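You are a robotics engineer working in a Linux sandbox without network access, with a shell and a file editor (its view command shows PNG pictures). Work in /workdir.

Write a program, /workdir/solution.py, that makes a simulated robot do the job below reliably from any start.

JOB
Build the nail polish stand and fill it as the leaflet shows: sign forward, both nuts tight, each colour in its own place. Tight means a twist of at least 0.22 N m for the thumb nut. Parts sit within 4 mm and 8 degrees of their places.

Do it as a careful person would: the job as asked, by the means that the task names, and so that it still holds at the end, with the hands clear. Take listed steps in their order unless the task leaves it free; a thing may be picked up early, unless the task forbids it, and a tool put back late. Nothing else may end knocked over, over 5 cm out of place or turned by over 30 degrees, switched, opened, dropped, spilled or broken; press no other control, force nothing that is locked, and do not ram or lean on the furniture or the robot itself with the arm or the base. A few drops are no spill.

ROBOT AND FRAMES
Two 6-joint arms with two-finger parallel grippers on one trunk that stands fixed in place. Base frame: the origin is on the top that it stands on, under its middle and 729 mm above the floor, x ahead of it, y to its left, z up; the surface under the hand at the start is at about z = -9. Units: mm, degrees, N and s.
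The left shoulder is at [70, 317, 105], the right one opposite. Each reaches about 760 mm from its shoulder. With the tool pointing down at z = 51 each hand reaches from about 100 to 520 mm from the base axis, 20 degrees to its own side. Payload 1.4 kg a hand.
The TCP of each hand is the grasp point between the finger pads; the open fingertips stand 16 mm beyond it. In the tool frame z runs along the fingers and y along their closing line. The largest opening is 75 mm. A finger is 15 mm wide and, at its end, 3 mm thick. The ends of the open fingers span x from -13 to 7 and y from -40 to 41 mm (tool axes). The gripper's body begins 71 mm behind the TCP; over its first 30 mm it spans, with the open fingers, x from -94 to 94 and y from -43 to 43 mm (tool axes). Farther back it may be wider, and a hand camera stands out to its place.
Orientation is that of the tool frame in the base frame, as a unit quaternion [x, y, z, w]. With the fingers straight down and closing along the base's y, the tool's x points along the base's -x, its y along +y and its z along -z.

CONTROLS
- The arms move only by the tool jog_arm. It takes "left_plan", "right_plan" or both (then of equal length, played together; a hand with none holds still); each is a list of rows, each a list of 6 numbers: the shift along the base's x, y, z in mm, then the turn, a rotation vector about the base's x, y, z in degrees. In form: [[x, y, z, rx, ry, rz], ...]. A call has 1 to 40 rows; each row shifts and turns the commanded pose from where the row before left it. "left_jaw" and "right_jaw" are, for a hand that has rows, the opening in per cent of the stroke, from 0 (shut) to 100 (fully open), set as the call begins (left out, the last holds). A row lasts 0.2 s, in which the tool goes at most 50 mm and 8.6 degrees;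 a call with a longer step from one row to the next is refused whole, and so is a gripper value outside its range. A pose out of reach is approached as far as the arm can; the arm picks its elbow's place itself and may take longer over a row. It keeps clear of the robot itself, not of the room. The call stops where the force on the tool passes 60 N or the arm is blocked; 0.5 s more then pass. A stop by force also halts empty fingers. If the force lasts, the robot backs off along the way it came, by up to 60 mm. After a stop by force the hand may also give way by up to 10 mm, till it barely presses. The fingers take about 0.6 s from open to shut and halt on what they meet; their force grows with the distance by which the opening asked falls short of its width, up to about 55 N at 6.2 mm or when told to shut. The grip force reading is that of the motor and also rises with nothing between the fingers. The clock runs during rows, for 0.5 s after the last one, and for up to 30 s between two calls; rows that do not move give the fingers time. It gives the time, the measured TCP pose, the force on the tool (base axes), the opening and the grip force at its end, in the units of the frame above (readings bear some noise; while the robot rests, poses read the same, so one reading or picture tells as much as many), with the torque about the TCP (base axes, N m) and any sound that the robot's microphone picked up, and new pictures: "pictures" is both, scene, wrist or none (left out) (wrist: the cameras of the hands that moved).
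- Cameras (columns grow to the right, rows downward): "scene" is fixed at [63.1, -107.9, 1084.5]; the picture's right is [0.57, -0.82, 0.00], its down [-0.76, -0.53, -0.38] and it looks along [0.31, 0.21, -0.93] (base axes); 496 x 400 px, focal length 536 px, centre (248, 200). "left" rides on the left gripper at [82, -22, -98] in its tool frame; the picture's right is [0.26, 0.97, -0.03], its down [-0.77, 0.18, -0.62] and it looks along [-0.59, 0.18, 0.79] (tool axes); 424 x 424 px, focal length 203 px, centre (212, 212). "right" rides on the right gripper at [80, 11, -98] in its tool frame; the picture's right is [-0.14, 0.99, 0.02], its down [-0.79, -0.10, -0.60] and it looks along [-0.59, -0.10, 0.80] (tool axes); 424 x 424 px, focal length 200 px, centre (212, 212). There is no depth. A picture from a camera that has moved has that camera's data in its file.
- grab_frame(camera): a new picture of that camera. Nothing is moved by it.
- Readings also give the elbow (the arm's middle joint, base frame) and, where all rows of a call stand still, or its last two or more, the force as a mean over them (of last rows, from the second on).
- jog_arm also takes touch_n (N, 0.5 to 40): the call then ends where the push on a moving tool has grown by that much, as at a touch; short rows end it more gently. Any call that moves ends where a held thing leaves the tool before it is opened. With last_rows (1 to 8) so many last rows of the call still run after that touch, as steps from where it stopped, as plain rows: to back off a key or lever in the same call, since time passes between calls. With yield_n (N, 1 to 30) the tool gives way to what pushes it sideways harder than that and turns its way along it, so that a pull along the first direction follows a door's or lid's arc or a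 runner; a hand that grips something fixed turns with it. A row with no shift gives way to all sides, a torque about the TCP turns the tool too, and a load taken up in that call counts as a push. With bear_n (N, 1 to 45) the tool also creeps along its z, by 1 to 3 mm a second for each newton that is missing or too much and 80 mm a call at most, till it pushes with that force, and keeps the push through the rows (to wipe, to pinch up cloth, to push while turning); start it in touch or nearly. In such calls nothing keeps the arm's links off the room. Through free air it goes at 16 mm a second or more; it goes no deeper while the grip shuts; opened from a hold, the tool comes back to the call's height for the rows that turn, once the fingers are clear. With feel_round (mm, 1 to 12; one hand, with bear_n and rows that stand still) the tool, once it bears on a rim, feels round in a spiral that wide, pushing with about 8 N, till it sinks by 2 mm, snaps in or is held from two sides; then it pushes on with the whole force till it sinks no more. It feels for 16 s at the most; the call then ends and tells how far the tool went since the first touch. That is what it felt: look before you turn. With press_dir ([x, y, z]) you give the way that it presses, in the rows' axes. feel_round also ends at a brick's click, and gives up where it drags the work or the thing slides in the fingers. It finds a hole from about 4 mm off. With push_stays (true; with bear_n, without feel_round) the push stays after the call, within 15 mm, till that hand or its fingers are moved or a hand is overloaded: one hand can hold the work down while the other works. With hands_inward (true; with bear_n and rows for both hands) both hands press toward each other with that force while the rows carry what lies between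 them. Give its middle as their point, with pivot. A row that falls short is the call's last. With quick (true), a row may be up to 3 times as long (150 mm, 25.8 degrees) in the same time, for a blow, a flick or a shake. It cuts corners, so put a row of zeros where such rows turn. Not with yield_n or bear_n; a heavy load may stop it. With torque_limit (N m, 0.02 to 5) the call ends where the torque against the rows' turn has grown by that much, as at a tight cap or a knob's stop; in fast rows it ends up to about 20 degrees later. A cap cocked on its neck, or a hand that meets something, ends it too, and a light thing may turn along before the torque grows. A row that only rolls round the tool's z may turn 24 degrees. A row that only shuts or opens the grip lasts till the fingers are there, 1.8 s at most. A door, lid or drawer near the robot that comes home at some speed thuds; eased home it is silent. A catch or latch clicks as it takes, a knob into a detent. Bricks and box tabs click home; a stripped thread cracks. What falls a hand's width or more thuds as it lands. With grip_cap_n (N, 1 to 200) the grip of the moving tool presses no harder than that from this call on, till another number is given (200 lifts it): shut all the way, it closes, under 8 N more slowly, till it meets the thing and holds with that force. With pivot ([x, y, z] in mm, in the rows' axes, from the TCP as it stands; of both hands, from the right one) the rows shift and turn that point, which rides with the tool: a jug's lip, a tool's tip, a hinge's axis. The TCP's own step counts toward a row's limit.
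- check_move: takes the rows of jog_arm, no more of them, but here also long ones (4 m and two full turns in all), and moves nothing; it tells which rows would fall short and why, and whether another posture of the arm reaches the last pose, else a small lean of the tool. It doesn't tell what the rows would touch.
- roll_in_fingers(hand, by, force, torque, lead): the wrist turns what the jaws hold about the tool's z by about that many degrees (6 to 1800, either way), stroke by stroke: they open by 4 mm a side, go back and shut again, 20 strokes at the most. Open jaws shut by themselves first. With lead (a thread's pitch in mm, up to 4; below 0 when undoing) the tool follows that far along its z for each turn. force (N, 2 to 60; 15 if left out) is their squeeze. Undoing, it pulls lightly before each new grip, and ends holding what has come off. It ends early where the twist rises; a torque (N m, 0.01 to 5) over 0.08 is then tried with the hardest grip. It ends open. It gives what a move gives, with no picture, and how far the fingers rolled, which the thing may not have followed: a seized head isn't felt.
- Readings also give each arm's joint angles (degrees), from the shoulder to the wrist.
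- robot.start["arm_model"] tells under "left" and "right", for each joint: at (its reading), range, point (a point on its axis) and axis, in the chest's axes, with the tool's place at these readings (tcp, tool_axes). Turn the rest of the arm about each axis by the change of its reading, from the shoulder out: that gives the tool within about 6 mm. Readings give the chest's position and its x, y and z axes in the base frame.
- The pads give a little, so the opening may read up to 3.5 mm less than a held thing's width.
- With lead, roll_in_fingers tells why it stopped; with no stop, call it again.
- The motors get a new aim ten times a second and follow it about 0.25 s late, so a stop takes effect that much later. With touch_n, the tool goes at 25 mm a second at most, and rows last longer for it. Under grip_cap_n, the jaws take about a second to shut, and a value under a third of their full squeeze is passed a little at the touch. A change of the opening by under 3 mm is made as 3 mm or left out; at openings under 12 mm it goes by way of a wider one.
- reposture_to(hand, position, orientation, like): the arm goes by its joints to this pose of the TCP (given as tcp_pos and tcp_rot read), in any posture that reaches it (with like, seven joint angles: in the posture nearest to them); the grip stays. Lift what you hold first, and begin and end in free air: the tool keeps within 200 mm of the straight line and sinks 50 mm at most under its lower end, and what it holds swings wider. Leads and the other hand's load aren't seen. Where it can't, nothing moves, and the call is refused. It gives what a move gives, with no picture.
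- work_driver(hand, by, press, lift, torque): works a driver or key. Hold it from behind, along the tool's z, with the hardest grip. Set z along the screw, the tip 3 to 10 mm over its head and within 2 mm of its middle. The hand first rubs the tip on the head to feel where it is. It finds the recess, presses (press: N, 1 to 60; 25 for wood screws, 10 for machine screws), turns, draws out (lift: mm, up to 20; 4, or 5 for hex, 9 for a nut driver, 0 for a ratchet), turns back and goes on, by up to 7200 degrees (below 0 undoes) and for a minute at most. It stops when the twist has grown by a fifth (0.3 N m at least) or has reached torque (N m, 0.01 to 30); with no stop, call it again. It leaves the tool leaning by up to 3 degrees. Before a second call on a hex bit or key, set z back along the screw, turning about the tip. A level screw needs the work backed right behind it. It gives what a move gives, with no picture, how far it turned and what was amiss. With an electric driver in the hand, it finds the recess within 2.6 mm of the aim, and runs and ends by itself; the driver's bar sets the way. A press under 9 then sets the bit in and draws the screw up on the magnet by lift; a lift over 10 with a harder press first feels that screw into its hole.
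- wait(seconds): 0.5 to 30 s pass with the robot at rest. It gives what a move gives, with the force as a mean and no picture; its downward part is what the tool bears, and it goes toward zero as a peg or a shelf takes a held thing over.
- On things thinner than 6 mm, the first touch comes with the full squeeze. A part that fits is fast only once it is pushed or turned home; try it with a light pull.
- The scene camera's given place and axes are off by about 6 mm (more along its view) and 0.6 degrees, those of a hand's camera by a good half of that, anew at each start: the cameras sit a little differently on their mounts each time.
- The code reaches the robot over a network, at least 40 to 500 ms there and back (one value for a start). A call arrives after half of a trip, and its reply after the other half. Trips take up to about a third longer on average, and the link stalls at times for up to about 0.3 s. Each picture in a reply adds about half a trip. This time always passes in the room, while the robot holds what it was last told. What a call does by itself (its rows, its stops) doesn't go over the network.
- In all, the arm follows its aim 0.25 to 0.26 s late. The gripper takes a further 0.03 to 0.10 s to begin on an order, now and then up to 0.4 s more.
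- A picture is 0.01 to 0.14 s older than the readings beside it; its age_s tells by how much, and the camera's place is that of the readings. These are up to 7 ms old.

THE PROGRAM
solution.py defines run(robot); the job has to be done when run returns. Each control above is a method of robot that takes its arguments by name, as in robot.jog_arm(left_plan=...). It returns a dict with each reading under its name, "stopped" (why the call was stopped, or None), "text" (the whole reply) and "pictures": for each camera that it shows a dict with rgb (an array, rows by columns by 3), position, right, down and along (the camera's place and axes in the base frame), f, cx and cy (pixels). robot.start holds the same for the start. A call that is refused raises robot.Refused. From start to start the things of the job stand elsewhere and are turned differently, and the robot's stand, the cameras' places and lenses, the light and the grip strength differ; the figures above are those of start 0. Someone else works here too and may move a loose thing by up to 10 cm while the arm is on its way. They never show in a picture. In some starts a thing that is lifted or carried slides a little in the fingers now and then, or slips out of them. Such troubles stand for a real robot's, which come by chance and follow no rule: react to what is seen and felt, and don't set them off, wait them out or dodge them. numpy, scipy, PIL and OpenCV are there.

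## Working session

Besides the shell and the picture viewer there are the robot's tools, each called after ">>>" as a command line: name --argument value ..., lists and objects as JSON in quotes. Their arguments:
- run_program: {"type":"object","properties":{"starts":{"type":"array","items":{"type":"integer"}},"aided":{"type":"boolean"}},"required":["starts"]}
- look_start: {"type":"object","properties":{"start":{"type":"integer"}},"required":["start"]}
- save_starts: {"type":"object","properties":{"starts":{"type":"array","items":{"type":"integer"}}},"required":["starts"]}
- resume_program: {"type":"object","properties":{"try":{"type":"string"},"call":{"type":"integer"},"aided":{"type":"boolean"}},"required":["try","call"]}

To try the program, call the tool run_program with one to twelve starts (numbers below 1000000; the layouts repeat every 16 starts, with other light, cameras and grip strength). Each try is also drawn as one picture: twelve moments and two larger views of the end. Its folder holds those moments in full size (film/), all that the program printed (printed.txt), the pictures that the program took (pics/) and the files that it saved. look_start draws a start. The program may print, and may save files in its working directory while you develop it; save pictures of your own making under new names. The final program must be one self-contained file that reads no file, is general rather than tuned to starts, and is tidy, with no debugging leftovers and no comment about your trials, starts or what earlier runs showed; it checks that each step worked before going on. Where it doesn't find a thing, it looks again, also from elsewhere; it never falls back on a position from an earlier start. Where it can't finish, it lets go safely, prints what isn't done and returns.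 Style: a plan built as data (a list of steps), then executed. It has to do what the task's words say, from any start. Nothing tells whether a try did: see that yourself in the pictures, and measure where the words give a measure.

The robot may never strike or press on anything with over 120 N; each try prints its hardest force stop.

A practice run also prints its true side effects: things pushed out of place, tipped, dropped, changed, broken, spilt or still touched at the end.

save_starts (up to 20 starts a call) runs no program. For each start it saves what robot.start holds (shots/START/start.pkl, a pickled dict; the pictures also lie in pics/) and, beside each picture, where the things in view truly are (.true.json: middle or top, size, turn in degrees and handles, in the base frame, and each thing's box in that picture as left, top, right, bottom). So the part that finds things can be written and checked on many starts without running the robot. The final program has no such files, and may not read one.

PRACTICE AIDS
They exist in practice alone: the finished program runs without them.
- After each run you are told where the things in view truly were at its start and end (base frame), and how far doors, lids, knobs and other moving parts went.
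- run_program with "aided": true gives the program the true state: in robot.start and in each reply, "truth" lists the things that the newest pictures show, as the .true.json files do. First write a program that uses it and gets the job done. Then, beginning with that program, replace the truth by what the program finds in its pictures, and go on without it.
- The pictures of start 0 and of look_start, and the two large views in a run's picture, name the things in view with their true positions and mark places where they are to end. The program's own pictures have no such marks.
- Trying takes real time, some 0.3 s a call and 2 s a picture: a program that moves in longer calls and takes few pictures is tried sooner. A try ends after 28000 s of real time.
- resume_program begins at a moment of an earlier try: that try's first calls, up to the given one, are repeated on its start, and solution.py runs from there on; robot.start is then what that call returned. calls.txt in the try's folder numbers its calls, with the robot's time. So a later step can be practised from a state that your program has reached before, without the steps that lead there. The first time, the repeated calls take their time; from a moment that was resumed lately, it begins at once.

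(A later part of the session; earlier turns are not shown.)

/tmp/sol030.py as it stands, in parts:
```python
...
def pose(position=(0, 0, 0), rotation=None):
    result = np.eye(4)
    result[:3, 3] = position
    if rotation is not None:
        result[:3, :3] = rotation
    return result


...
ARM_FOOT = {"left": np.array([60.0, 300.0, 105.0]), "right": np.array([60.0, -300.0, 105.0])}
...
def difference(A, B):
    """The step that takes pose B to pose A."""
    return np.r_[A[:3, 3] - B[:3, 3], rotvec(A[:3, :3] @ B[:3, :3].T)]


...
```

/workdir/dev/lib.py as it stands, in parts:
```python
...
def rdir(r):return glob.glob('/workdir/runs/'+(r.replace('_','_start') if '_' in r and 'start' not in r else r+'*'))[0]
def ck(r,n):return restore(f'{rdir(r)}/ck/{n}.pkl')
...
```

View /workdir/runs/034_start189/film.png

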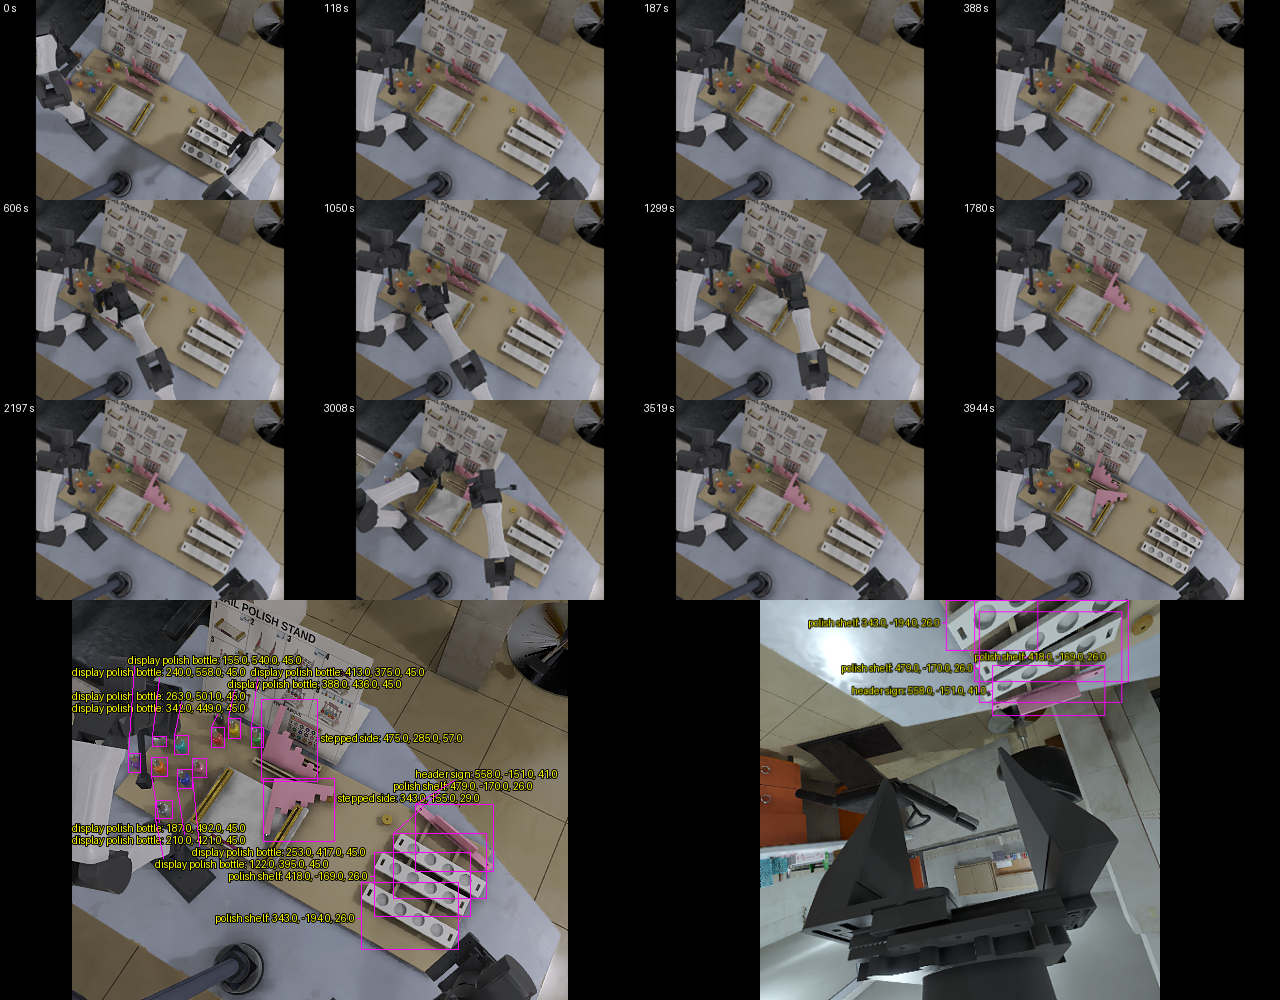

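```bash
cd /workdir && cat src/calib.py && sed -n 1,140p src/scene.py
```

```text
# ---------------------------------------------------------------- where the hands truly are

SIDES = ("left", "right")
OTHER = {"left": "right", "right": "left"}
LINK_MASSES = ((1, (0, 0, 130), 1.47), (2, (120, 0, 55), 0.98), (3, (55, 0, -60), 0.47),
               (4, (0, 0, -35), 0.4), (5, (0, 0, -90), 0.6))
READING_WEIGHTS = np.array([0.25, 0.25, 0.25, 0.7, 0.7, 0.7])
# The joint errors that the calibration leaves, and the share of them that outlasts a small move.
SLACK_SIGMA = np.array([0.3, 0.2, 0.15, 0.17, 0.18, 0.2])
SLACK_KEPT = np.array([0.85, 0.95, 0.95, 0.9, 0.7, 0.6])


def cross(a, b):
    a, b = np.asarray(a, float), np.asarray(b, float)
    return a[..., [1, 2, 0]] * b[..., [2, 0, 1]] - a[..., [2, 0, 1]] * b[..., [1, 2, 0]]


def nudged(T, step):
    """A pose shifted and turned about its own origin."""
    return pose(T[:3, 3] + step[:3], rot(step[3:]) @ T[:3, :3])


def difference(A, B):
    """The step that takes pose B to pose A."""
    return np.r_[A[:3, 3] - B[:3, 3], rotvec(A[:3, :3] @ B[:3, :3].T)]


def twists(centre, axes=np.eye(3)):
    """Twists about the base origin (columns) of shifts along the axes and turns about centre."""
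    J = np.zeros((6, 6))
    J[:3, :3] = axes
    J[3:, 3:] = np.radians(axes)
    J[:3, 3:] = cross(centre, J[3:, 3:].T).T
    return J


def read_pose(reply, side):
    return pose(reply[side + "_tcp_pos"], Rotation.from_quat(reply[side + "_tcp_rot"]).as_matrix())


def read_joints(reply, side):
    """The joint angles that best agree with their own readings and with the tool's."""
    q = (np.delete(reply[side + "_joint angles"], 2) - JOINT_ZERO) * JOINT_SIGN[side]
    T = chain(side, q)[-1]
    J = np.array([difference(chain(side, q + turn)[-1], T) for turn in np.eye(6)]).T * READING_WEIGHTS[:, None]
    return q + np.linalg.solve(J.T @ J + np.eye(6), J.T @ (difference(read_pose(reply, side), T) * READING_WEIGHTS))


def camera_pose(picture):
    U, _, V = np.linalg.svd(np.array([picture["right"], picture["down"], picture["along"]], float).T)
    return pose(picture["position"], U @ V)


class Calibration:
    """An arm's errors: joint zeros, sag and play under its own weight, its foot and its camera's mount."""

    SIGMA = np.array([1.0, 1.0, 1.0, 2.5, 2.5, 2.5, 0.03, 0.04, 0.15, 0.25, 0.12, 0.12, 0.12, 0.08,
                      10, 10, 10, 0.3, 0.3, 0.1, 3, 3, 3, 0.25, 0.25, 0.25])

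    def __init__(self, side, start):
        self.side = side
        self.joint = np.r_[np.zeros(6), 0.055, 0.06, 0.38, 0.45, 0.15, 0.15, 0.15, 0.07]
        self.foot = pose(ARM_FOOT[side])
        self.mount = inv(read_pose(start, side)) @ camera_pose(start["pictures"][side])
        self.slack = np.zeros(6)

    def step(self, change):
        self.joint = self.joint + change[:14]
        self.foot = nudged(self.foot, change[14:20])
        self.mount = nudged(self.mount, change[20:])

    def _terms(self, q):
        frames = chain(self.side, q)
        points = np.array([F[:3, 3] for F in frames[:6]])
        axes = np.array([F[:3, :3] @ axis for F, axis in zip(frames, JOINT_AXES)])
        torque = np.zeros(6)
        for link, centre, mass in LINK_MASSES:
            lever = apply(frames[link], centre) - points[:link + 1]
            torque[:link + 1] += (cross(lever, -0.00981 * mass * EZ) * axes[:link + 1]).sum(1)
        basis = np.hstack([np.eye(6), np.diag(torque)[:, 1:5], np.diag(np.tanh(torque / 0.1))[:, 1:5]])
        return basis, np.radians(np.vstack([cross(points, axes).T, axes.T]))

    def tool(self, q, slack=None):
        """The true tool pose at these joint readings, and its twists by the joint, foot and slack terms."""
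        basis, screws = self._terms(q)
        true = q + basis @ self.joint + (self.slack if slack is None else slack)
        T = self.foot @ pose(-ARM_FOOT[self.side]) @ chain(self.side, true)[-1]
        return T, np.hstack([screws @ basis, twists(self.foot[:3, 3]), screws])

    def frames(self, q):
        """The true poses of the links and of the tool."""
        true = q + self._terms(q)[0] @ self.joint
        return self.foot @ pose(-ARM_FOOT[self.side]) @ np.array(chain(self.side, true))

    def roughly_for(self, T):
        """About the joint readings at which the tool has this pose, and their margin to the limits."""
        true, spare = joints_for(self.side, pose(ARM_FOOT[self.side]) @ inv(self.foot) @ T)
        q = true - self.joint[:6]
        return q, min(spare, (q - JOINT_LOW).min(), (JOINT_HIGH - q).min())

    def readings_for(self, T):
        """The joint readings at which the tool truly has this pose."""
        q = self.roughly_for(T)[0]
        return q + self.joint[:6] - self._terms(q)[0] @ self.joint - self.slack * SLACK_KEPT


class Shot:
    """A hand camera's picture with the readings of both arms."""

    def __init__(self, reply, side, calibrations):
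        picture = reply["pictures"][side]
        self.side, self.calibrations = side, calibrations
        self.rgb = np.ascontiguousarray(picture["rgb"], np.uint8)
        self.f = float(picture["f"])
        self.centre = np.array([picture["cx"], picture["cy"]]) - 0.5
        self.q = {s: read_joints(reply, s) for s in SIDES}
        self.width = {s: reply[s + "_width"] for s in SIDES}
        self.slack = {s: calibrations[s].slack for s in SIDES}
        self.maps = {}
        self.refresh()

    def refresh(self, sides=SIDES):
        self.tool = getattr(self, "tool", {})
        self.tool.update({s: self.calibrations[s].tool(self.q[s], self.slack[s]) for s in sides})
        self.camera = self.tool[self.side][0] @ self.calibrations[self.side].mount

    def project(self, points):
        local = (np.asarray(points, float) - self.camera[:3, 3]) @ self.camera[:3, :3]
        return local[..., :2] / np.maximum(local[..., 2:], 1e-3) * self.f + self.centre

    def rays(self, pixels):
        flat = (np.asarray(pixels, float) - self.centre) / self.f
        return np.concatenate([flat, np.ones_like(flat[..., :1])], -1) @ self.camera[:3, :3].T

    def inside(self, pixels, border=3):
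        return ((pixels >= border) & (pixels <= np.array(self.rgb.shape[1::-1]) - 1 - border)).all(-1)


def feature_tracks(shots, features, tolerance):
    """Rows (shot, track, x, y) of picture features that several shots show."""
    parent = {}

    def root(key):
        while parent.setdefault(key, key) != key:
            key = parent[key]
        return key

    rays = [shot.rays(pixels) for shot, (pixels, _) in zip(shots, features)]
    rays = [(r / np.linalg.norm(r, axis=1, keepdims=True)).astype(np.float32) for r in rays]
    flat = [(pixels - shot.centre) / shot.f for shot, (pixels, _) in zip(shots, features)]
    for i, a in enumerate(shots):
        for j, b in enumerate(shots[:i]):
            if a.camera[:3, 2] @ b.camera[:3, 2] < 0.1 or min(len(flat[i]), len(flat[j])) < 10:
                continue
            normal = cross(unit(a.camera[:3, 3] - b.camera[:3, 3]), rays[i]).astype(np.float32)
            alike = (features[i][1] @ features[j][1].T) * (np.abs(normal @ rays[j].T) < tolerance)
            own, other, best = np.arange(len(alike)), alike.argmax(1), alike.max(1)
            mutual = alike.argmax(0)[other] == own
            alike[own, other] = 0
            own = own[mutual & (best > 0.9) & (1 - best < 0.6 * (1 - alike.max(1)))]
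            if tolerance > 0.05:
                if len(own) < 14:
                    continue
                matrix, kept = cv2.findEssentialMat(flat[i][own], flat[j][other[own]], np.eye(3),
                                                    cv2.USAC_MAGSAC, 0.99, 0.004)
                if matrix is None or kept.sum() < 12:
                    continue
                own = own[kept[:, 0] > 0]
            for k in own:
                parent[root((i, k))] = root((j, other[k]))
    groups = {}
    for key in list(parent):
        groups.setdefault(root(key), []).append(key)
    groups = [g for g in groups.values() if len({i for i, _ in g}) == len(g)]
    return np.array([(i, n, *flat[i][k]) for n, g in enumerate(groups) for i, k in g]).reshape(-1, 4)


class Bundle:
    """Feature tracks as evidence on the poses of the cameras that saw them."""

    def __init__(self, shots, tracks):
        self.shots = shots
        self.shot, self.point, self.seen = tracks[:, 0].astype(int), tracks[:, 1].astype(int), tracks[:, 2:]
        first = np.unique(self.point, return_index=True)[1]
        self.anchor = self.shot[first][self.point]
        self.place = np.c_[self.seen[first], np.full(len(first), 0.3)]
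        self.f = np.array([s.f for s in shots])[self.shot]
        self.error = np.zeros(len(tracks))

    def _linearise(self):
        cameras = np.array([s.camera for s in self.shots])
        R, B = cameras[self.shot, :3, :3], cameras[self.anchor, :3, :3]
        offset = (cameras[self.anchor, :3, 3] - cameras[self.shot, :3, 3]) / 300
        place = self.place[self.point]
        ray = np.einsum("nij,nj->ni", B[:, :, :2], place[:, :2]) + B[:, :, 2] + offset * place[:, 2:]
        local = np.einsum("nji,nj->ni", R, ray)
        depth = np.maximum(local[:, 2:], 0.05)
        miss = (local[:, :2] / depth - self.seen) * self.f[:, None]
        D = R.transpose(0, 2, 1)[:, :2] - (local[:, :2] / depth)[:, :, None] * R[:, None, :, 2]
        D = D * (self.f / depth[:, 0])[:, None, None]
        by_point = D @ np.concatenate([B[:, :, :2], offset[:, :, None]], 2)
        nearness = place[:, 2:] / 300
        by_camera = np.concatenate([-D * nearness[:, None],
                                    cross(D, (ray + cameras[self.shot, :3, 3] * nearness)[:, None])], 2)
        return miss, by_point, by_camera

    def equations(self, scale):
        """Normal equations in the cameras' twists, with the points solved for and taken out."""
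        count, views = len(self.place), len(self.shots)

        def total(index, size, terms):
            out = np.zeros((size,) + terms.shape[1:])
            np.add.at(out, index, terms)
            return out

        for reach in (30, 3, 1):
            miss, by_point, by_camera = self._linearise()
            self.error = np.linalg.norm(miss, axis=1)
            weight = (1 / (1 + (self.error / scale / reach) ** 2) / (1.5 * scale))[:, None, None] ** 2
            point_t = weight * by_point.transpose(0, 2, 1)
            inverse = np.linalg.inv(total(self.point, count, point_t @ by_point) + 0.1 * np.eye(3))
            slope = total(self.point, count, point_t @ miss[:, :, None])
            self.place -= (inverse @ slope)[:, :, 0]
        camera_t = weight * by_camera.transpose(0, 2, 1)
        mixed = np.zeros((views, count, 6, 3))
        mixed[self.shot, self.point] = camera_t @ by_point
        reduced = (mixed @ inverse).transpose(0, 2, 1, 3).reshape(views * 6, -1)
        H = linalg.block_diag(*total(self.shot, views, camera_t @ by_camera))
        g = total(self.shot, views, camera_t @ miss[:, :, None]).ravel()
        return H - reduced @ mixed.transpose(0, 2, 1, 3).reshape(views * 6, -1).T, g - reduced @ slope.ravel()

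    def points(self):
        """The well-fitting tracked points that are near."""
        first = np.unique(self.point, return_index=True)[1]
        good = (np.bincount(self.point, self.error < 0.7) >= 3) & (self.place[:, 2] > 0.3)
        cameras = np.array([s.camera for s in self.shots])[self.anchor[first][good]]
        local = np.c_[self.place[good, :2], np.ones(good.sum())] * 300 / self.place[good, 2:]
        return np.einsum("nij,nj->ni", cameras[:, :3, :3], local) + cameras[:, :3, 3]


# ---------------------------------------------------------------- the scene

BOARD_AREA = ((-125, -600), (250, 345))
FREE_AREA = ((-104, -545), (210, 319))
# The poses in which parts rest when they are not upright.
FALLEN = {"side": [pose((0, 70 * way, 3), rot(EX * 90 * way)) for way in (-1, 1)], "shelf": [], "sign": [],
          "nut": [pose((-9, 0, 11.3), rot(EY * 90)), pose((0, 0, 14), rot(EX * 180))],
          "bottle": [pose((-25, 0, 13.3), rot(EY * 90))]}
LYING_ANYHOW = (8, 8, 3, 4, 4, 6)
RESTING = (6, 6, 1.5, 1, 1, 5)
AT_REST = (2, 2, 0.7, 0.7, 0.7, 1.5)
IN_HAND = (1.5, 0.4, 1.5, 0.7, 2.5, 0.7)
PLAY = {"side": (0.3, 0.2, 0.1, 0.8, 0.05, 0.1), "shelf": (0.5, 0.6, 0.2, 0.1, 0.4, 0.2),
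        "sign": (0.6, 1.2, 0.3, 0.1, 1.5, 0.3), "nut": (0.6, 1.2, 0.5, 0.3, 0.3, 0.3)}
SHAPES = {"side": SIDE, "shelf": SHELF, "sign": SIGN, "nut": NUT, "bottle": BOTTLE}
COUNTS = {"side": 2, "shelf": 3, "sign": 1, "nut": 2, "bottle": 12}
# The share of a part's edges that has to be seen for it to count as found, and as still being there.
SUPPORT_TO_FIND = {"side": 0.5, "shelf": 0.6, "sign": 0.55, "nut": 0.62, "bottle": 0.6}
SUPPORT_TO_KEEP = {"side": 0.55, "shelf": 0.6, "sign": 0.48, "nut": 0.55, "bottle": 0.45}
# Tries at aligning a shot: the swing of the first joint within its play, the slide of the stand, the schedule.
ALIGNMENTS = ((0, 0, ROUGH[:3]), (0, 0, COARSE), (-0.7, 0, COARSE), (0.7, 0, COARSE), (0, 4, COARSE))


def share(support):
    return support[0] / (support[1] + 20)


def turns(count):
    return [pose(rotation=rot(EZ * angle)) for angle in np.arange(count) * 360 / count]


def nearest_shots(shots, point, count=8):
    seeing = [shot for shot in shots if shot.inside(shot.project(point), -20)]
    return sorted(seeing, key=lambda shot: np.linalg.norm(shot.camera[:3, 3] - point)
                  * (2 - sample(clear_of_hand(shot), shot.project([point]))[0]))[:count]


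class Scene(Estimate):
    """The stand and the loose parts."""

    def __init__(self, start):
        super().__init__(start)
        self.base = self.bench = None
        self.support, self.mirages = {}, []

    def on_stand(self, x=0.0, y=0.0, z=0.0):
        return self.base.T @ pose((x, y, z))

    def all(self, name, loose=False):
        return [thing for thing in self.things if thing.name == name and not (loose and thing.seat)]

    def calibrate(self, shots):
        """Calibrate both arms from many shots and find the base in them."""
        untaught = self.covariance.copy()
        for side, calibration in self.calibration.items():
            calibration.mount = shifted(calibration.mount, mount_shift([shot for shot in shots if shot.side == side]))
        self.update(shots[:8], [], FINE[1:], fingers=True)
        for shot in shots:
            shot.maps.clear()
            shot.refresh()
        features, with_fingers = [features_of(shot) for shot in shots], self.covariance
        for tolerance, scales in ((0.2, (8, 4, 2, 1)), (0.012, (1, 0.6))):
            self.covariance = with_fingers.copy()
            bundle = Bundle(shots, feature_tracks(shots, features, tolerance))
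            self.update(shots, [], [(0, scale, False) for scale in scales], bundle)
        guesses = [by_colour(shots, BASE, pose(), [10], pose(EZ * z), ((100, -300), (550, 500)), np.arange(-90, 90, 4), 1)[0]
                   for z in range(-6, 50, 9)]
        base = Thing("base", BASE, max(guesses, key=lambda guess: guess[0])[1])
        self.covariance = untaught
        if share(self.try_fit(shots, base, WIDE[1:], (20, 20, 20, 1.5, 1.5, 5))) < 0.3:
            raise Failed("the base is not in sight")
        base.T, base.seat, self.base = pose(base.T[:3, 3], rot(EZ * yaw_of(base.T))), (0, 0, 0), base
        self.doubt(base, (30, 30, 30, 0.01, 0.01, 5))
        self.update(shots, [base], WIDE[1:], bundle, fingers=True)
        self.anchor(base)
        self.bench = base.T
        self.fixtures = [(BENCH, self.bench), (LEAFLET, self.bench @ LEAFLET_POSE), (MAST, pose())]

    def ground(self, area, step=2.5):
        """A grid over an area of the bench, each cell at the height of the broad top there."""
        cells = grid(*area, step) + EZ * TABLE_TOP
        for shape, T in [(BENCH, self.bench)] + [(thing.shape, thing.T) for thing in self.things if not thing.holder]:
            local = apply(inv(T) @ self.bench, cells)
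            for solid in shape.solids[shape.solids[:, 3:5].min(1) > 20]:
                over = (np.abs(local - solid[:3]) < solid[3:6])[..., :2].all(-1)
                cells[over, 2] = np.maximum(cells[over, 2], solid[2] + solid[5] + T[2, 3] - self.bench[2, 3])
        return cells

    def candidates(self, shots, name, rest, area):
        """Poses at which a part of this kind may be in this rest pose, the likeliest first."""
        board, shape, upright = shifted(self.bench, EZ * BOARD_TOP), SHAPES[name], abs(rest[2, 2]) > 0.9
        if name in ("nut", "bottle"):
            others = [(thing.shape, thing.T) for thing in self.things if not thing.holder] + self.fixtures
            guesses = by_edges(shots, shape, [turn @ rest for turn in turns(1 if upright else 36)], self.bench,
                               self.ground(area), others, 400)
        elif name == "side":
            guesses = by_colour(shots, shape, rest, (35, 60, 100) if upright else (5,), board, area, np.arange(0, 360, 5), 12)
        else:
            levels = (10,) if name == "shelf" else (5, 30)
            guesses = [(score, T @ pose(EY * along)) for lift in (10, 0) for score, T in
                       by_colour(shots, shape, rest, levels, shifted(board, EZ * lift), area, np.arange(-90, 90, 4), 12)
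                       for along in (0, -14, 14)]
        return [T for _, T in sorted(guesses, key=lambda guess: -guess[0])]

    def missing(self, name):
        return COUNTS[name] - len(self.all(name))

    def merit(self, shots, thing, sigma):
        """Fit a thing that is only suspected; gives how well the shots bear it out."""
        if self.overlaps(thing):
            return 0
        schedule = {"side": ROUGH, "shelf": WIDE[1:], "sign": WIDE[1:]}.get(thing.name, FINE)
        support = self.try_fit(nearest_shots(shots, thing.middle), thing, schedule, sigma)
        mirage = any(np.linalg.norm(difference(thing.T, T)) < 15 for T in self.mirages)
        return 0 if mirage or self.overlaps(thing) else share(support)

    def suspects(self, shots, name, area, rests, sigma, count=48):
        """Things of a kind that the shots may show in an area, the likeliest first."""
        things = []
        for rest in rests:
            guesses = (Thing(name, SHAPES[name], T) for T in self.candidates(shots, name, rest, area))
            things += itertools.islice(itertools.filterfalse(self.overlaps, guesses), count)
        merits = {thing: self.merit(shots, thing, sigma) for thing in things}
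        return sorted((thing for thing in things if merits[thing] > 0.4), key=merits.get, reverse=True)

    def find(self, shots, name, area):
        """Take up the parts of a kind as they are laid out, as far as the shots show them."""
        sigma = LYING_ANYHOW if name == "side" else RESTING
        for thing in self.suspects(shots, name, area, [pose()], sigma):
            if self.missing(name) and self.merit(shots, thing, sigma) > SUPPORT_TO_FIND[name]:
                self.doubt(thing, sigma)
                support = self.update(nearest_shots(shots, thing.middle), [thing], FINE[1:])
                log("found", name, (inv(self.base.T) @ thing.T)[:3, 3], rotvec(inv(self.base.T) @ thing.T), share(support[thing]))  # DEV

    def stand_seen(self):
        """Whether the last shots leave the stand where it was."""
        good, total = sum((support for thing, support in self.support.items() if thing.seat), np.zeros(2))
        log("stand", good, total, file="stand.txt")  # DEV
```

```bash
cd /workdir && cat dev/lib.py dev/ov.py; ls /tmp/bulk/034_start189/ck /tmp/bulk/034_start189/rp | head -60 | tr '\n' ' '; ls runs/034_start189; cat runs/034_start189/stand.txt | head
```

```text
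import os;os.environ['OPENBLAS_NUM_THREADS']='1'
import sys
from u import *
for f in 'kin calib shape edges estimate hand parts arms find colours scene grasps job'.split():exec(compile(open(f'/workdir/src/{f}.py').read(),f'/workdir/src/{f}.py','exec'))
cv2.setNumThreads(1)
def draw(E,v,things=None,s=2,crop=None):
    v.refresh();im=cv2.resize(v.rgb,None,fx=s,fy=s,interpolation=cv2.INTER_CUBIC)
    for t in things or E.things:
        m=E.match(v,t,2)
        if not len(m.points):continue
        m.equations(t.pose_in(v),.6)
        for p,e in zip(m.pixels,m.miss):cv2.circle(im,tuple(np.round((p+.5)*s-.5).astype(int)),1,(0,255,0) if abs(e)<.5 else (0,80,255) if abs(e)<1 else (255,0,0),-1)
    return im[::-1,::-1]
log=lambda *a:None
show=lambda *a:None
def mkarms(E,start):
    D=Drive(type('R',(),dict(start=start)),E);A=[Arm(s,D,E) for s in SIDES];A[0].other=A[1];A[1].other=A[0];return D,A
def views(E,S):
    for v in S:v.refresh()
    return [dict(rgb=v.rgb,f=v.f,C=inv(E.base.T)@v.camera) for v in S]
import ast
def replies(run):
    out={}
    for blk in open(glob.glob(f'/workdir/runs/{run}*/replies.txt')[0]).read()[1:].split('\n#'):
        d={}
        for l in blk.split('\n')[1:]:
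            if ': ' in l:
                k,v=l.split(': ',1)
                try:d[k]=ast.literal_eval(v)
                except Exception:pass
        out[int(blk.split()[0])]=d
    return out
_s=open('/workdir/dev/prelude.py').read()
exec(_s[:_s.index('def log(')]+_s[_s.index('class _P'):])
def rdir(r):return glob.glob('/workdir/runs/'+(r.replace('_','_start') if '_' in r and 'start' not in r else r+'*'))[0]
def ck(r,n):return restore(f'{rdir(r)}/ck/{n}.pkl')
def rp(r,n):return pickle.load(open(f'{rdir(r)}/rp/{n}.pkl','rb'))
def pic(run,name):
    p=json.load(open(f'{rdir(run)}/pics/{name}.json'));p['rgb']=np.array(Image.open(f'{rdir(run)}/pics/{name}.png'))[...,:3];return p
log=lambda *a,**k:None
record=checkpoint=lambda *a:None
def tr(r,n):return restore(f"{rdir(r)}/tr/{n}.pkl")
import sys,glob,cv2,numpy as np
import os;os.system("rm -f /workdir/v/a.png")
from u import tile
ims=[];run=None
for n in sys.argv[2:]:
    if '_' in n:d=glob.glob('/workdir/runs/%s'%n.replace('_','_start'))[0];continue
    im=cv2.imread(d+'/ov/%04d.jpg'%int(n.rstrip('lr')))[...,::-1];im=[im[:520,k:k+848] for k in range(0,im.shape[1],848)] if 0 else [im[120:,k:k+848] for k in range(0,im.shape[1],848)]
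    ims+=im[:1] if n[-1]=='l' else im[-1:] if n[-1]=='r' else im
tile(ims,1 if len(ims)==1 else 2 if len(ims)<=6 else 3,'/workdir/v/a.png',float(sys.argv[1]))
/tmp/bulk/034_start189/ck: 0.pkl 1043.pkl 1176.pkl 1334.pkl 1356.pkl 1373.pkl 1375.pkl 247.pkl 251.pkl 371.pkl 498.pkl 576.pkl 886.pkl 941.pkl  /tmp/bulk/034_start189/rp: 10.pkl 1001.pkl 1005.pkl 1009.pkl 1011.pkl 1015.pkl 1017.pkl 102.pkl 1021.pkl 1025.pkl 1029.pkl 1033.pkl 1037.pkl 1039.pkl 104.pkl 1043.pkl 1052.pkl 1056.pkl 1060.pkl 1062.pkl 1066.pkl 107.pkl 1070.pkl 1074.pkl 1078.pkl 1082.pkl 1086.pkl 109.pkl 1090.pkl 1094.pkl 1098.pkl 1102.pkl 1106.pkl 1110.pkl 1114.pkl 1118.pkl 1122.pkl 1126.pkl 113.pkl 1130.pkl 1134.pkl 1138.pkl 1142.pkl calls.txt
ck
film
film.png
friction.txt
log.txt
ov
pics
printed.txt
replies.txt
rp
solution.py
stand.txt
tr
251 778 stand 10.90 35.39
251 778 stand 10.90 35.39
371 1103 stand 0.00 0.00
498 1454 stand 0.00 0.00
498 1454 stand 0.00 0.00
576 1672 stand 0.00 0.00
576 1672 stand 0.00 0.00
941 2709 stand 0.00 0.00
941 2709 stand 0.00 0.00
1039 3001 stand 0.00 0.00
```

```bash
cd /workdir && sed -n 140,305p src/scene.py; cat src/estimate.py
```

```text
        log("stand", good, total, file="stand.txt")  # DEV
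        return good > 0.42 * (total - 100)

    def find_stand(self, shots):
        """Find the stand after it has been moved, with all that is on it."""
        before, fits = self.base.T, []
        parts = {thing: inv(before) @ thing.T for thing in self.things if thing.seat}
        guesses = by_colour(shots, BASE, pose(), [10], before, ((-130, -130), (130, 130)), np.arange(-60, 61, 4), 6)
        for T in [before] + [T @ pose(EX * along) for _, T in guesses for along in (0, -12, 12)]:
            self.move_stand(parts, T)
            fits.append((share(self.try_fit(shots, self.base, WIDE[1:], (20, 20, 0.1, 0.01, 0.01, 8))), self.base.T))
        self.move_stand(parts, max(fits, key=lambda fit: fit[0])[1])
        log("STAND", difference(self.base.T, before), [fit[0] for fit in fits])  # DEV
        self.shaken(4)
        self.doubt_arms(0.05)
        self.support = self.update(shots, [thing for thing in self.things if not thing.holder], ROUGH)

    @staticmethod
    def move_stand(parts, T):
        for thing, on_base in parts.items():
            thing.T = T @ on_base

    def face_sign(self, shots, sign):
        """Turn the sign's frame so that its front is the lettered face; gives whether that was so already."""
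        front, back = (lettering(shots, sign.T @ turn) for turn in turns(2))
        log("lettering", front, back)  # DEV
        if back > front:
            sign.T = sign.T @ turns(2)[1]
        return back <= front

    def note_looks(self, shots, things):
        """Note the colours of the bottles, the lettered face of the sign and the side on which a nut has its boss."""
        for thing in things:
            if thing.name == "sign":
                self.face_sign(shots, thing)
            elif thing.name == "nut" and right_way_round(shots, thing.T) < -0.3:
                thing.T = thing.T @ pose((0, 0, 18), rot(EX * 180))
            elif thing.name == "bottle":
                thing.tone = thing.tone + sum(body_tone(shot, thing.pose_in(shot), self.blockers(shot, thing)) for shot in shots)

    def bottles_by_colour(self):
        bottles = self.all("bottle")
        return dict(zip(name_colours([bottle.tone[:3] / bottle.tone[3] for bottle in bottles], IN_BOTTLE)[0], bottles))

    def free_places(self, thing, random, count=150):
        """Poses at which a thing can be set down on the board or its battens; a side needs a slot."""
        if thing.name == "side":
            slots = [self.on_stand(*seat) for seat in SEATS["side"]]
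            others = [other.T[:3, 3] for other in self.all("side") if other is not thing]
            yield from (T for T in slots if all(np.linalg.norm(T[:3, 3] - other) > 30 for other in others))
            return
        others = Obstacles([(other.shape, other.T) for other in self.things if other is not thing and not other.holder]
                           + self.fixtures)
        rests = [pose()] + FALLEN[thing.name]
        for _ in range(40 * count):
            x, y, z, yaw = *random.uniform(*FREE_AREA), BOARD_TOP, random.uniform(0, 360)
            if thing.name in ("shelf", "sign") and random.random() < 0.04:
                x, y, z, yaw = (80, np.mean(BATTENS), BATTEN_TOP, 180 * (yaw > 180)) + random.uniform(-1, 1, 4) * (95, 30, 0, 20)
            place = pose((x, y, z), rot(EZ * yaw)) @ rests[random.integers(len(rests))]
            balls = moved_balls(place, thing.shape.balls())
            if z > BOARD_TOP or (balls[:, :2] > FREE_AREA[0]).all() and (balls[:, :2] < FREE_AREA[1]).all():
                balls[:, 2], balls[:, 3] = np.maximum(balls[:, 2], z + 16), 0
                if others.gap(moved_balls(self.bench, balls)) > 15.5:
                    count -= 1
                    yield self.bench @ place
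            if not count:
                break

    def overlaps(self, thing):
        solids = thing.shape.solids
        cores = moved_balls(thing.T, np.c_[solids[:, :3], 0.7 * solids[:, 3:6].min(1)])
        others = [(other.shape, other.T) for other in self.things if other is not thing and other.holder is None]
        return Obstacles(others + self.fixtures[thing.name == "side":]).gap(cores) < -1.7

    def true_seat(self, name, near, fit):
        """The pose of the seat near a pose, going by where the parts that carry it truly are."""
        def shift_at(point):
            part = min((thing for thing in self.things if thing.seat),
                       key=lambda thing: thing.shape.distance(apply(inv(thing.T), [point]))[0])
            return apply(part.T @ inv(self.on_stand(*part.seat)), point) - point

        T = min((self.on_stand(*seat) for seat in SEATS[name]), key=lambda T: np.linalg.norm((T - near)[:3, 3]))
        shifts = np.array([shift_at(point + EZ * fit.depth) for point in apply(T, fit.feet)])
        return nudged(T, np.r_[shifts.mean(0), 0, 0, math.degrees((shifts[0] - shifts[-1]) @ T[:3, 0] / (2 * RAIL_Y))])

    def shaken(self, slide=0.2):
        """Allow for the stand sliding on the board, and for the seated parts moving within their play."""
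        together = np.zeros((len(self.covariance), 3))
        for thing in self.things:
            if thing.seat:
                swing = np.r_[cross(EZ, (thing.T - self.base.T)[:3, 3]), np.degrees(EZ)] / 150
                together[thing.index:thing.index + 6] = slide * np.c_[np.eye(6, 2), swing]
                if thing.name in PLAY:
                    self.doubt(thing, PLAY[thing.name], self.base.T[:3, :3])
        self.covariance += together @ together.T

    def likely_poses(self, thing, shot):
        """Poses to start a fit from: the known one, then such as a nudge or a slip in the fingers gives."""
        T = thing.T
        if thing.holder is None:
            swung = [pose(thing.middle, rot(EZ * angle)) @ pose(-thing.middle) @ T for angle in (-8, 8, -16, 16)]
            slid = [shifted(T, far * turn[:3, 0]) for far in (2.5, 6) for turn in turns(6)]
            lengthwise = [T @ pose(EY * along) for along in (-14, 14) if thing.shape.half[1] > 100]
            return [T] + swung * int(T[2, 2] < 0.9) + slid + lengthwise
        down = unit(-shot.tool[thing.holder][0][2, :3] * (1, 0, 1))
        angles = (0, -6, 6) if thing.name == "bottle" else (0, -6, 6, -14, 14, -25, 25)
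        slips = sorted(itertools.product(range(-4, 30, 4), angles), key=lambda slip: abs(slip[0] - 1) + 2 * abs(slip[1]))
        return [pose(rotation=rot(EY * angle)) @ shifted(T, down * far) for far, angle in slips]

    def align(self, shots, without=None):
        """Bring new shots into line with the things at rest."""
        things, covariance = [thing for thing in self.things if not thing.holder and thing is not without], self.covariance
        self.support = dict.fromkeys(things, np.zeros(2))
        for shot in shots:
            begin, fits = self.saved(shot), []
            for swing, slide, schedule in ALIGNMENTS:
                begin()
                shot.slack[shot.side][0] += swing
                self.covariance = covariance.copy()
                if slide:
                    self.shaken(slide)
                support = self.update([shot], things, schedule)
                good, total = sum(support.values())
                fits.append((share((good, total)) - 0.02 * len(fits), self.saved(shot), support))
                if good > 0.76 * total - 15:
                    break
            _, best, support = max(fits, key=lambda fit: fit[0])
            if len(fits) > 1: log("ALIGN", shot.side, np.array([fit[0] for fit in fits]), total)  # DEV
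            best()
            self.support = {thing: self.support[thing] + support[thing] for thing in things}
        self.covariance = covariance
        for shot in shots:
            shot.refresh()

    def refit(self, shots, thing, sigma, least):
        """Look for a thing at its likely poses; gives whether it is at one."""
        before, best = thing.T, (least, None)
        for T, schedule in itertools.product(self.likely_poses(thing, shots[0]), (FINE, WIDE[1:] if thing.shape.colour else ROUGH)):
            thing.T = T
            good, total = self.try_fit(shots, thing, schedule, np.multiply(sigma, 2))
            unlikely = min(0.012 * np.linalg.norm(difference(thing.T, before)), 0.08)
            best = max(best, (good / (total + 4) - unlikely, thing.T), key=lambda pair: pair[0])
            if best[0] > (0.8 if schedule is FINE else 0.74):
                break
        thing.T = before if best[1] is None else best[1]
        log("track" if best[1] is not None else "LOST", thing.name, difference(thing.T, before), best[0], total)  # DEV
        return best[1] is not None

    def track(self, shots, thing, sigma):
        """Measure a thing anew against the things around it; gives whether it is seen near its known pose."""
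        record(self, shots, thing, sigma)  # DEV
        self.align(shots, thing)
        seen = self.refit(shots, thing, sigma, SUPPORT_TO_KEEP[thing.name])
        if seen:
            self.doubt(thing, sigma)
        others = [other for other in self.things if other is not thing and not other.holder
                  and not (thing.holder and other.name == "bottle")]
        self.support.update(self.update(shots, [thing] * seen + others, FINE[1:]))
        show(self, shots)  # DEV
        return seen

    def gone(self, shots, point, within=170):
        """The loose things near a point that the shots should show plainly, but don't."""
        doubtful = [thing for thing, (good, total) in self.support.items() if total > 40 and good < 0.3 * total
                    and not thing.seat and not thing.holder and np.linalg.norm(thing.T[:3, 3] - point) < within]
        return [thing for thing in doubtful if not self.refit(shots, thing, AT_REST, 0.44)]


# ---------------------------------------------------------------- the estimate of the scene

# Schedules of a fit; each stage has a reach and a tolerance in pixels, and tells whether it goes by colour.
WIDE = ((24, 8.0, True), (14, 4.0, True), (7, 2.0, True), (3, 1.2, False), (2, 0.7, False))
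FINE = ((4, 2.0, False),) + WIDE[3:]
ROUGH = ((8, 4.0, False),) + FINE
COARSE = ((18, 9.0, False),) + ROUGH[:3]


class Thing:
    """A shape with its pose: in the base frame, or in the tool frame of the hand that holds it."""

    def __init__(self, name, shape, T):
        self.name, self.shape, self.T = name, shape, T
        self.holder = self.index = self.seat = None
        self.tone = np.array([0, 0, 0.005, 0.01])

    @property
    def middle(self):
        return apply(self.T, self.shape.centre)

    def spread(self, sigma, axes=np.eye(3)):
        """The covariance of shifts along some axes and turns about them; a held thing turns about the TCP."""
        steps = linalg.block_diag(axes, axes)
        if self.holder:
            steps[:3, 3:] = cross(np.radians(axes).T, self.T[:3, 3]).T
        return steps * np.square(sigma) @ steps.T

    def pose_in(self, shot):
        return self.T if self.holder is None else shot.tool[self.holder][0] @ self.T


class Estimate:
    """An iterated Kalman filter over both arms' calibrations and the poses of all things."""

    def __init__(self, start):
        self.calibration = {side: Calibration(side, start) for side in SIDES}
        self.offset = {"left": 0, "right": 32}
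        self.covariance = np.zeros((64, 64))
        self.things, self.fixtures = [], []
        self.doubt_arms(1)

    def doubt_arms(self, share):
        """Allow the calibrations to be off by a share of what they may be at first."""
        self.covariance[:64, :64] += np.diag(np.tile(share * np.r_[Calibration.SIGMA, SLACK_SIGMA], 2) ** 2)

    def doubt(self, thing, sigma, axes=np.eye(3)):
        """Take up a thing, or forget how well it was known."""
        if thing.index is None:
            thing.index = len(self.covariance)
            self.covariance = linalg.block_diag(self.covariance, np.eye(6))
        if thing not in self.things:
            self.things.append(thing)
        own = slice(thing.index, thing.index + 6)
        self.covariance[own] = self.covariance[:, own] = 0
        self.covariance[own, own] = thing.spread(sigma, axes)

    def anchor(self, thing):
        """Take a thing's pose as given, and all else as known against it."""
        own = slice(thing.index, thing.index + 6)
        self.covariance -= self.covariance[:, own] @ np.linalg.solve(self.covariance[own, own], self.covariance[own])
        self.doubt(thing, (0.01,) * 6)

    def saved(self, shot):
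        """A function that brings the estimate and a shot back to how they are now."""
        values = [(owner, dict(vars(owner))) for owner in (*self.things, *self.calibration.values())]
        slacks = [(slack, slack.copy()) for side in SIDES for slack in (shot.slack[side], self.calibration[side].slack)]

        def restore():
            for owner, fields in values:
                vars(owner).update(fields)
            for slack, angles in slacks:
                slack[:] = angles
        return restore

    def arm_moved(self, side, degrees):
        """The error that the calibration leaves changes as an arm moves."""
        kept = SLACK_KEPT * math.exp(-degrees / 40)
        own = slice(self.offset[side] + 26, self.offset[side] + 32)
        self.calibration[side].slack = self.calibration[side].slack * kept
        self.covariance[own] *= kept[:, None]
        self.covariance[:, own] *= kept
        self.covariance[own, own] += np.diag(SLACK_SIGMA ** 2 * (1 - kept ** 2))

    def match(self, shot, thing, reach, by_colour=False):
        colours = colour_map(shot, thing.shape.colour) if by_colour else None
        return EdgeMatch(shot, thing.shape, thing.pose_in(shot), self.blockers(shot, thing), reach, colours,
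                         clear_of_hand(shot))

    def blockers(self, shot, thing=None):
        """The (shape, pose) pairs that may hide a thing in a shot."""
        side = OTHER[shot.side]
        if "arm" not in shot.maps:
            shot.maps["arm"] = arm_solids(self.calibration[side], shot.q[side], shot.width[side])
        others = [(other.shape, other.pose_in(shot)) for other in self.things if other is not thing]
        return others + self.fixtures + shot.maps["arm"]

    def try_fit(self, shots, thing, schedule, sigma):
        """Fit one thing with the cameras held as they are; gives its support."""
        firmness = np.linalg.inv(thing.spread(sigma))
        first, matches = thing.T, []
        for reach, scale, by_colour in schedule:
            matches = [m for m in (self.match(shot, thing, reach, by_colour) for shot in shots) if len(m.points) > 3]
            for _ in range(3):
                H, g = firmness.copy(), firmness @ difference(thing.T, first)
                for match in matches:
                    J = self._own_twists(thing, match.shot)
                    curve, slope = match.equations(thing.pose_in(match.shot), scale)
                    H, g = H + J.T @ curve @ J, g + J.T @ slope
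                thing.T = nudged(thing.T, -np.linalg.solve(H, g))
        return sum((match.support() for match in matches), np.zeros(2))

    @staticmethod
    def _own_twists(thing, shot):
        axes = np.eye(3) if thing.holder is None else shot.tool[thing.holder][0][:3, :3]
        return twists(thing.pose_in(shot)[:3, 3], axes)

    def update(self, shots, things, schedule=FINE, bundle=None, fingers=False):
        """Improve the whole estimate by what the shots show of the things."""
        known = len(self.covariance)
        slacks = {id(self.calibration[side].slack): (self.offset[side] + 26, self.calibration[side].slack)
                  for side in SIDES}
        for shot in shots:
            for slack in shot.slack.values():
                slacks.setdefault(id(slack), (known + 6 * (len(slacks) - 2), slack))
        past = [slack for index, slack in slacks.values() if index >= known]
        firmness = linalg.block_diag(np.linalg.inv(self.covariance), *[np.diag(SLACK_SIGMA ** -2)] * len(past))
        moved = np.concatenate([np.zeros(known)] + past)

        def of_tool(shot, side):
            J, at, slack_at = np.zeros((6, len(moved))), self.offset[side], slacks[id(shot.slack[side])][0]
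            J[:, np.r_[at:at + 20, slack_at:slack_at + 6]] = shot.tool[side][1]
            return J

        def of_camera(shot):
            J, at = of_tool(shot, shot.side), self.offset[shot.side] + 20
            J[:, at:at + 6] = twists(shot.camera[:3, 3], shot.tool[shot.side][0][:3, :3])
            return J

        def of_thing(shot, thing):
            J = np.zeros((6, len(moved))) if thing.holder is None else of_tool(shot, thing.holder)
            if thing.index is not None:
                J[:, thing.index:thing.index + 6] = self._own_twists(thing, shot)
            return J

        for shot in shots:
            shot.refresh()
        for reach, scale, by_colour in schedule:
            pairs = [(thing, self.match(shot, thing, reach, by_colour)) for shot in shots for thing in things]
            if fingers:
                pairs += [(finger, EdgeMatch(shot, finger.shape, finger.pose_in(shot), [], 2))
                          for shot in shots for finger in fingers_in(shot)]
            pairs = [(thing, match) for thing, match in pairs if len(match.points) > 3]
            for _ in range(3):
                H, g = firmness.copy(), firmness @ moved
                if bundle is not None:
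                    J = np.vstack([of_camera(shot) for shot in bundle.shots])
                    curve, slope = bundle.equations(scale)
                    H, g = H + J.T @ curve @ J, g + J.T @ slope
                for thing, match in pairs:
                    J = of_thing(match.shot, thing) - of_camera(match.shot)
                    used = np.flatnonzero(J.any(0))
                    curve, slope = match.equations(thing.pose_in(match.shot), scale)
                    H[np.ix_(used, used)] += J[:, used].T @ curve @ J[:, used]
                    g[used] += J[:, used].T @ slope
                step = -np.linalg.solve(H, g)
                moved += step
                for side, at in self.offset.items():
                    self.calibration[side].step(step[at:at + 26])
                for at, slack in slacks.values():
                    slack += step[at:at + 6]
                for thing in self.things:
                    thing.T = nudged(thing.T, step[thing.index:thing.index + 6])
                for shot in shots:
                    shot.refresh()
        covariance = np.linalg.inv(H)[:known, :known]
        self.covariance = (covariance + covariance.T) / 2
        return {thing: sum((m.support() for t, m in pairs if t is thing), np.zeros(2)) for thing in things}
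```

```bash
cd /workdir && grep -h found runs/034_start189/log.txt | head -24 | cut -c1-150; cd dev; cat > c1.py <<'E'
from lib import *
for r in sorted(glob.glob('/workdir/runs/%s*'%sys.argv[1])):
    r=r.split('/')[-1]
    n=sorted(int(x.split('/')[-1][:-4]) for x in glob.glob(rdir(r)+'/ck/*'))[1]
    w=ck(r,n)[0]
    for s,c in w.scene.calibration.items():
        print(r[-3:],s[0],c.joint.round(2),difference(c.foot,pose(ARM_FOOT[s])).round(1))
E
python c1.py 034
```

```text
26 50 found side [161.13 -12.41 -16.26] [-0.15 -0.05 89.95] 0.86
26 50 found side [222.66 -12.51 -17.04] [-0.15  0.14 89.91] 0.88
26 50 found sign [ 198.88 -456.88   -5.65] [ -0.18  -0.04 -14.27] 0.93
26 50 found shelf [  58.69 -438.62   -5.79] [-0.03 -0.17 -0.01] 0.98
26 50 found shelf [ -19.91 -444.88   -5.64] [-0.04  0.01 -0.15] 0.98
26 50 found shelf [ 118.05 -455.13   -5.94] [-0.06 -0.04 -2.94] 0.98
26 50 found nut [ 160.01 -300.4   -15.61] [-0.42  0.49  0.08] 0.68
26 50 found nut [ 167.23 -149.93  -16.32] [-0.83 -0.13 -0.02] 0.74
26 50 found bottle [ 97.54 249.8  -16.99] [0.19 0.21 1.61] 0.89
26 50 found bottle [203.76 156.2  -17.13] [-0.14 -0.65  1.38] 0.88
26 50 found bottle [ 26.23 185.56 -17.51] [ 0.02  0.61 -0.26] 0.86
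26 50 found bottle [162.5  179.75 -17.69] [ 0.18 -0.62 -1.39] 0.85
26 50 found bottle [ 67.76 170.92 -17.49] [-0.13  0.25 -1.46] 0.88
26 50 found bottle [214.12 208.33 -18.23] [-0.39 -0.06  0.57] 0.85
26 50 found bottle [212.16  90.47 -17.59] [-0.45 -0.48  3.93] 0.85
26 50 found bottle [ 88.89 312.23 -17.37] [ 0.89  0.21 -0.25] 0.81
26 50 found bottle [ 21.78 260.13 -17.14] [0.14 0.28 2.37] 0.82
26 50 found bottle [  3.99 314.4  -17.45] [ 0.3  -1.11 -0.41] 0.75
56 155 found bottle [158.33 364.24 -15.15] [-0.24  0.97 -0.01] 0.85
247 763 found bottle [ 44.02 171.21 -15.33] [ 0.01 -0.02  1.  ] 0.66
369 1093 found side [135.2   -9.93 -17.58] [0.12 0.02 0.99] 0.60
496 1443 found side [200.1  -10.48 -16.1 ] [-0. -0.  1.] 0.68
574 1663 found side [198.79 -11.14 -15.99] [ 0.01 -0.    1.  ] 0.00
939 2699 found side [197.6  -10.9  -16.68] [0.11 0.01 0.99] 0.61
177 l [ 0.35  0.14 -0.39  0.69  0.17 -2.46  0.05  0.06  0.37  0.57  0.15  0.14  0.15  0.06] [ 5.4  1.  -2.9  0.1 -1.   0. ]
177 r [ 0.28 -0.39  0.18 -2.81  0.38 -4.9   0.05  0.06  0.41  0.47  0.14  0.15  0.14  0.12] [-4.5 -1.6  2.6 -0.  -0.4  0. ]
178 l [ 0.03 -0.33 -0.1   1.01  0.69 -3.8   0.04  0.06  0.37  0.56  0.15  0.15  0.15  0.09] [-0.8 -0.6 -3.   0.1 -0.7 -0. ]
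178 r [-0.08  0.11  0.01  0.96  1.31  1.74  0.06  0.06  0.42  0.52  0.15  0.15  0.15  0.1 ] [ 1.1  0.8  0.9  0.  -0.9 -0. ]
179 l [ 0.52  0.07 -0.08  0.04 -0.98 -1.1   0.03  0.06  0.39  0.57  0.15  0.15  0.15  0.08] [10.1  1.2 -1.9  0.1 -0.7  0. ]
179 r [ 0.67  0.32 -0.08 -5.09 -0.75 -3.41  0.04  0.06  0.4   0.27  0.15  0.15  0.14  0.11] [-9.9 -1.8  0.8 -0.3 -0.9  0. ]
180 l [ 0.63 -0.57 -0.26  1.16 -1.19  1.26  0.05  0.06  0.33  0.68  0.14  0.15  0.15  0.09] [ 1.7  1.9 -2.5  0.1 -0.2  0. ]
180 r [-0.26 -0.11  0.38 -0.16  1.7  -0.53  0.04  0.06  0.4   0.52  0.15  0.16  0.15  0.11] [-1.  -2.9  1.6 -0.2 -0.8 -0. ]
181 l [ 0.42 -0.38 -0.2  -2.03 -3.14 -2.96  0.06  0.06  0.38  0.6   0.15  0.15  0.15  0.1 ] [ 1.9 -0.2 -1.   0.2 -0.3  0. ]
181 r [-0.01  0.1  -0.04 -1.26 -1.9   0.09  0.06  0.06  0.42  0.48  0.15  0.15  0.15  0.11] [-1.5 -0.1  0.5  0.  -0.7 -0. ]
182 l [-0.1  -0.02 -0.02  0.64  2.74  1.08  0.05  0.06  0.33  0.62  0.15  0.15  0.15  0.06] [ 6.  -2.9 -2.4 -0.  -0.8 -0. ]
182 r [ 0.71 -0.46  0.21 -2.68 -1.16  2.75  0.05  0.07  0.39  0.42  0.14  0.15  0.14  0.13] [-3.8  3.1  1.2  0.1 -0.4  0. ]
183 l [ 0.69  0.03 -0.03  3.38 -1.57 -0.22  0.05  0.06  0.35  0.54  0.15  0.15  0.16  0.1 ] [ 7.5  1.2 -3.4 -0.1 -0.8  0. ]
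183 r [ 0.14  0.22  0.49 -1.27  0.81  0.97  0.04  0.06  0.41  0.49  0.15  0.16  0.15  0.1 ] [-7.2 -1.5  2.6 -0.2 -1.   0. ]
184 l [ 0.45 -0.01 -0.16  1.33 -1.59 -1.17  0.04  0.06  0.35  0.55  0.15  0.15  0.15  0.09] [ 4.6  1.6 -1.4 -0.1 -0.6  0. ]
184 r [-0.05 -0.24  0.24 -1.23  0.35 -1.41  0.06  0.06  0.39  0.53  0.15  0.15  0.15  0.12] [-3.9 -2.   0.6 -0.  -0.7 -0. ]
185 l [ 0.02  0.22 -0.39 -0.07 -0.92  1.35  0.04  0.06  0.35  0.57  0.15  0.14  0.15  0.1 ] [-0.5  2.5 -2.9  0.  -0.9 -0. ]
185 r [-0.27  0.09  0.13  0.68 -0.02 -1.15  0.05  0.06  0.39  0.54  0.15  0.15  0.15  0.11] [ 1.2 -1.8 -1.4  0.  -0.8 -0. ]
186 l [ 0.14  0.07 -0.21 -1.01 -0.25  2.3   0.05  0.06  0.4   0.53  0.15  0.15  0.15  0.06] [ 0.6 -1.1 -1.4 -0.  -1.   0. ]
186 r [-0.12  0.05 -0.39 -0.24 -0.82  2.78  0.05  0.06  0.3   0.44  0.15  0.14  0.15  0.11] [ 0.4  1.2 -0.5  0.  -0.8 -0. ]
189 l [ 0.07 -0.43 -0.07 -3.07  0.12 -2.32  0.04  0.05  0.36  0.63  0.15  0.15  0.09  0.1 ] [-2.6  2.6  2.6 -0.3 -0.4  0. ]
189 r [-0.98 -0.51  0.56  2.7   2.7   5.25  0.04  0.06  0.35  0.58  0.14  0.16  0.16  0.11] [ 2.4 -1.2 -0.9 -0.3 -0.8 -0. ]
190 l [ 0.18  0.01  0.36 -3.04  1.32  1.17  0.04  0.06  0.36  0.58  0.15  0.16  0.14  0.07] [ 6.3  1.4 -0.6 -0.  -0.8  0. ]
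190 r [ 0.43 -0.22  0.26 -6.87  1.22 -0.2   0.04  0.06  0.32  0.28  0.15  0.15  0.13  0.14] [-6.4 -1.8  2.8 -0.3 -0.1  0. ]
```

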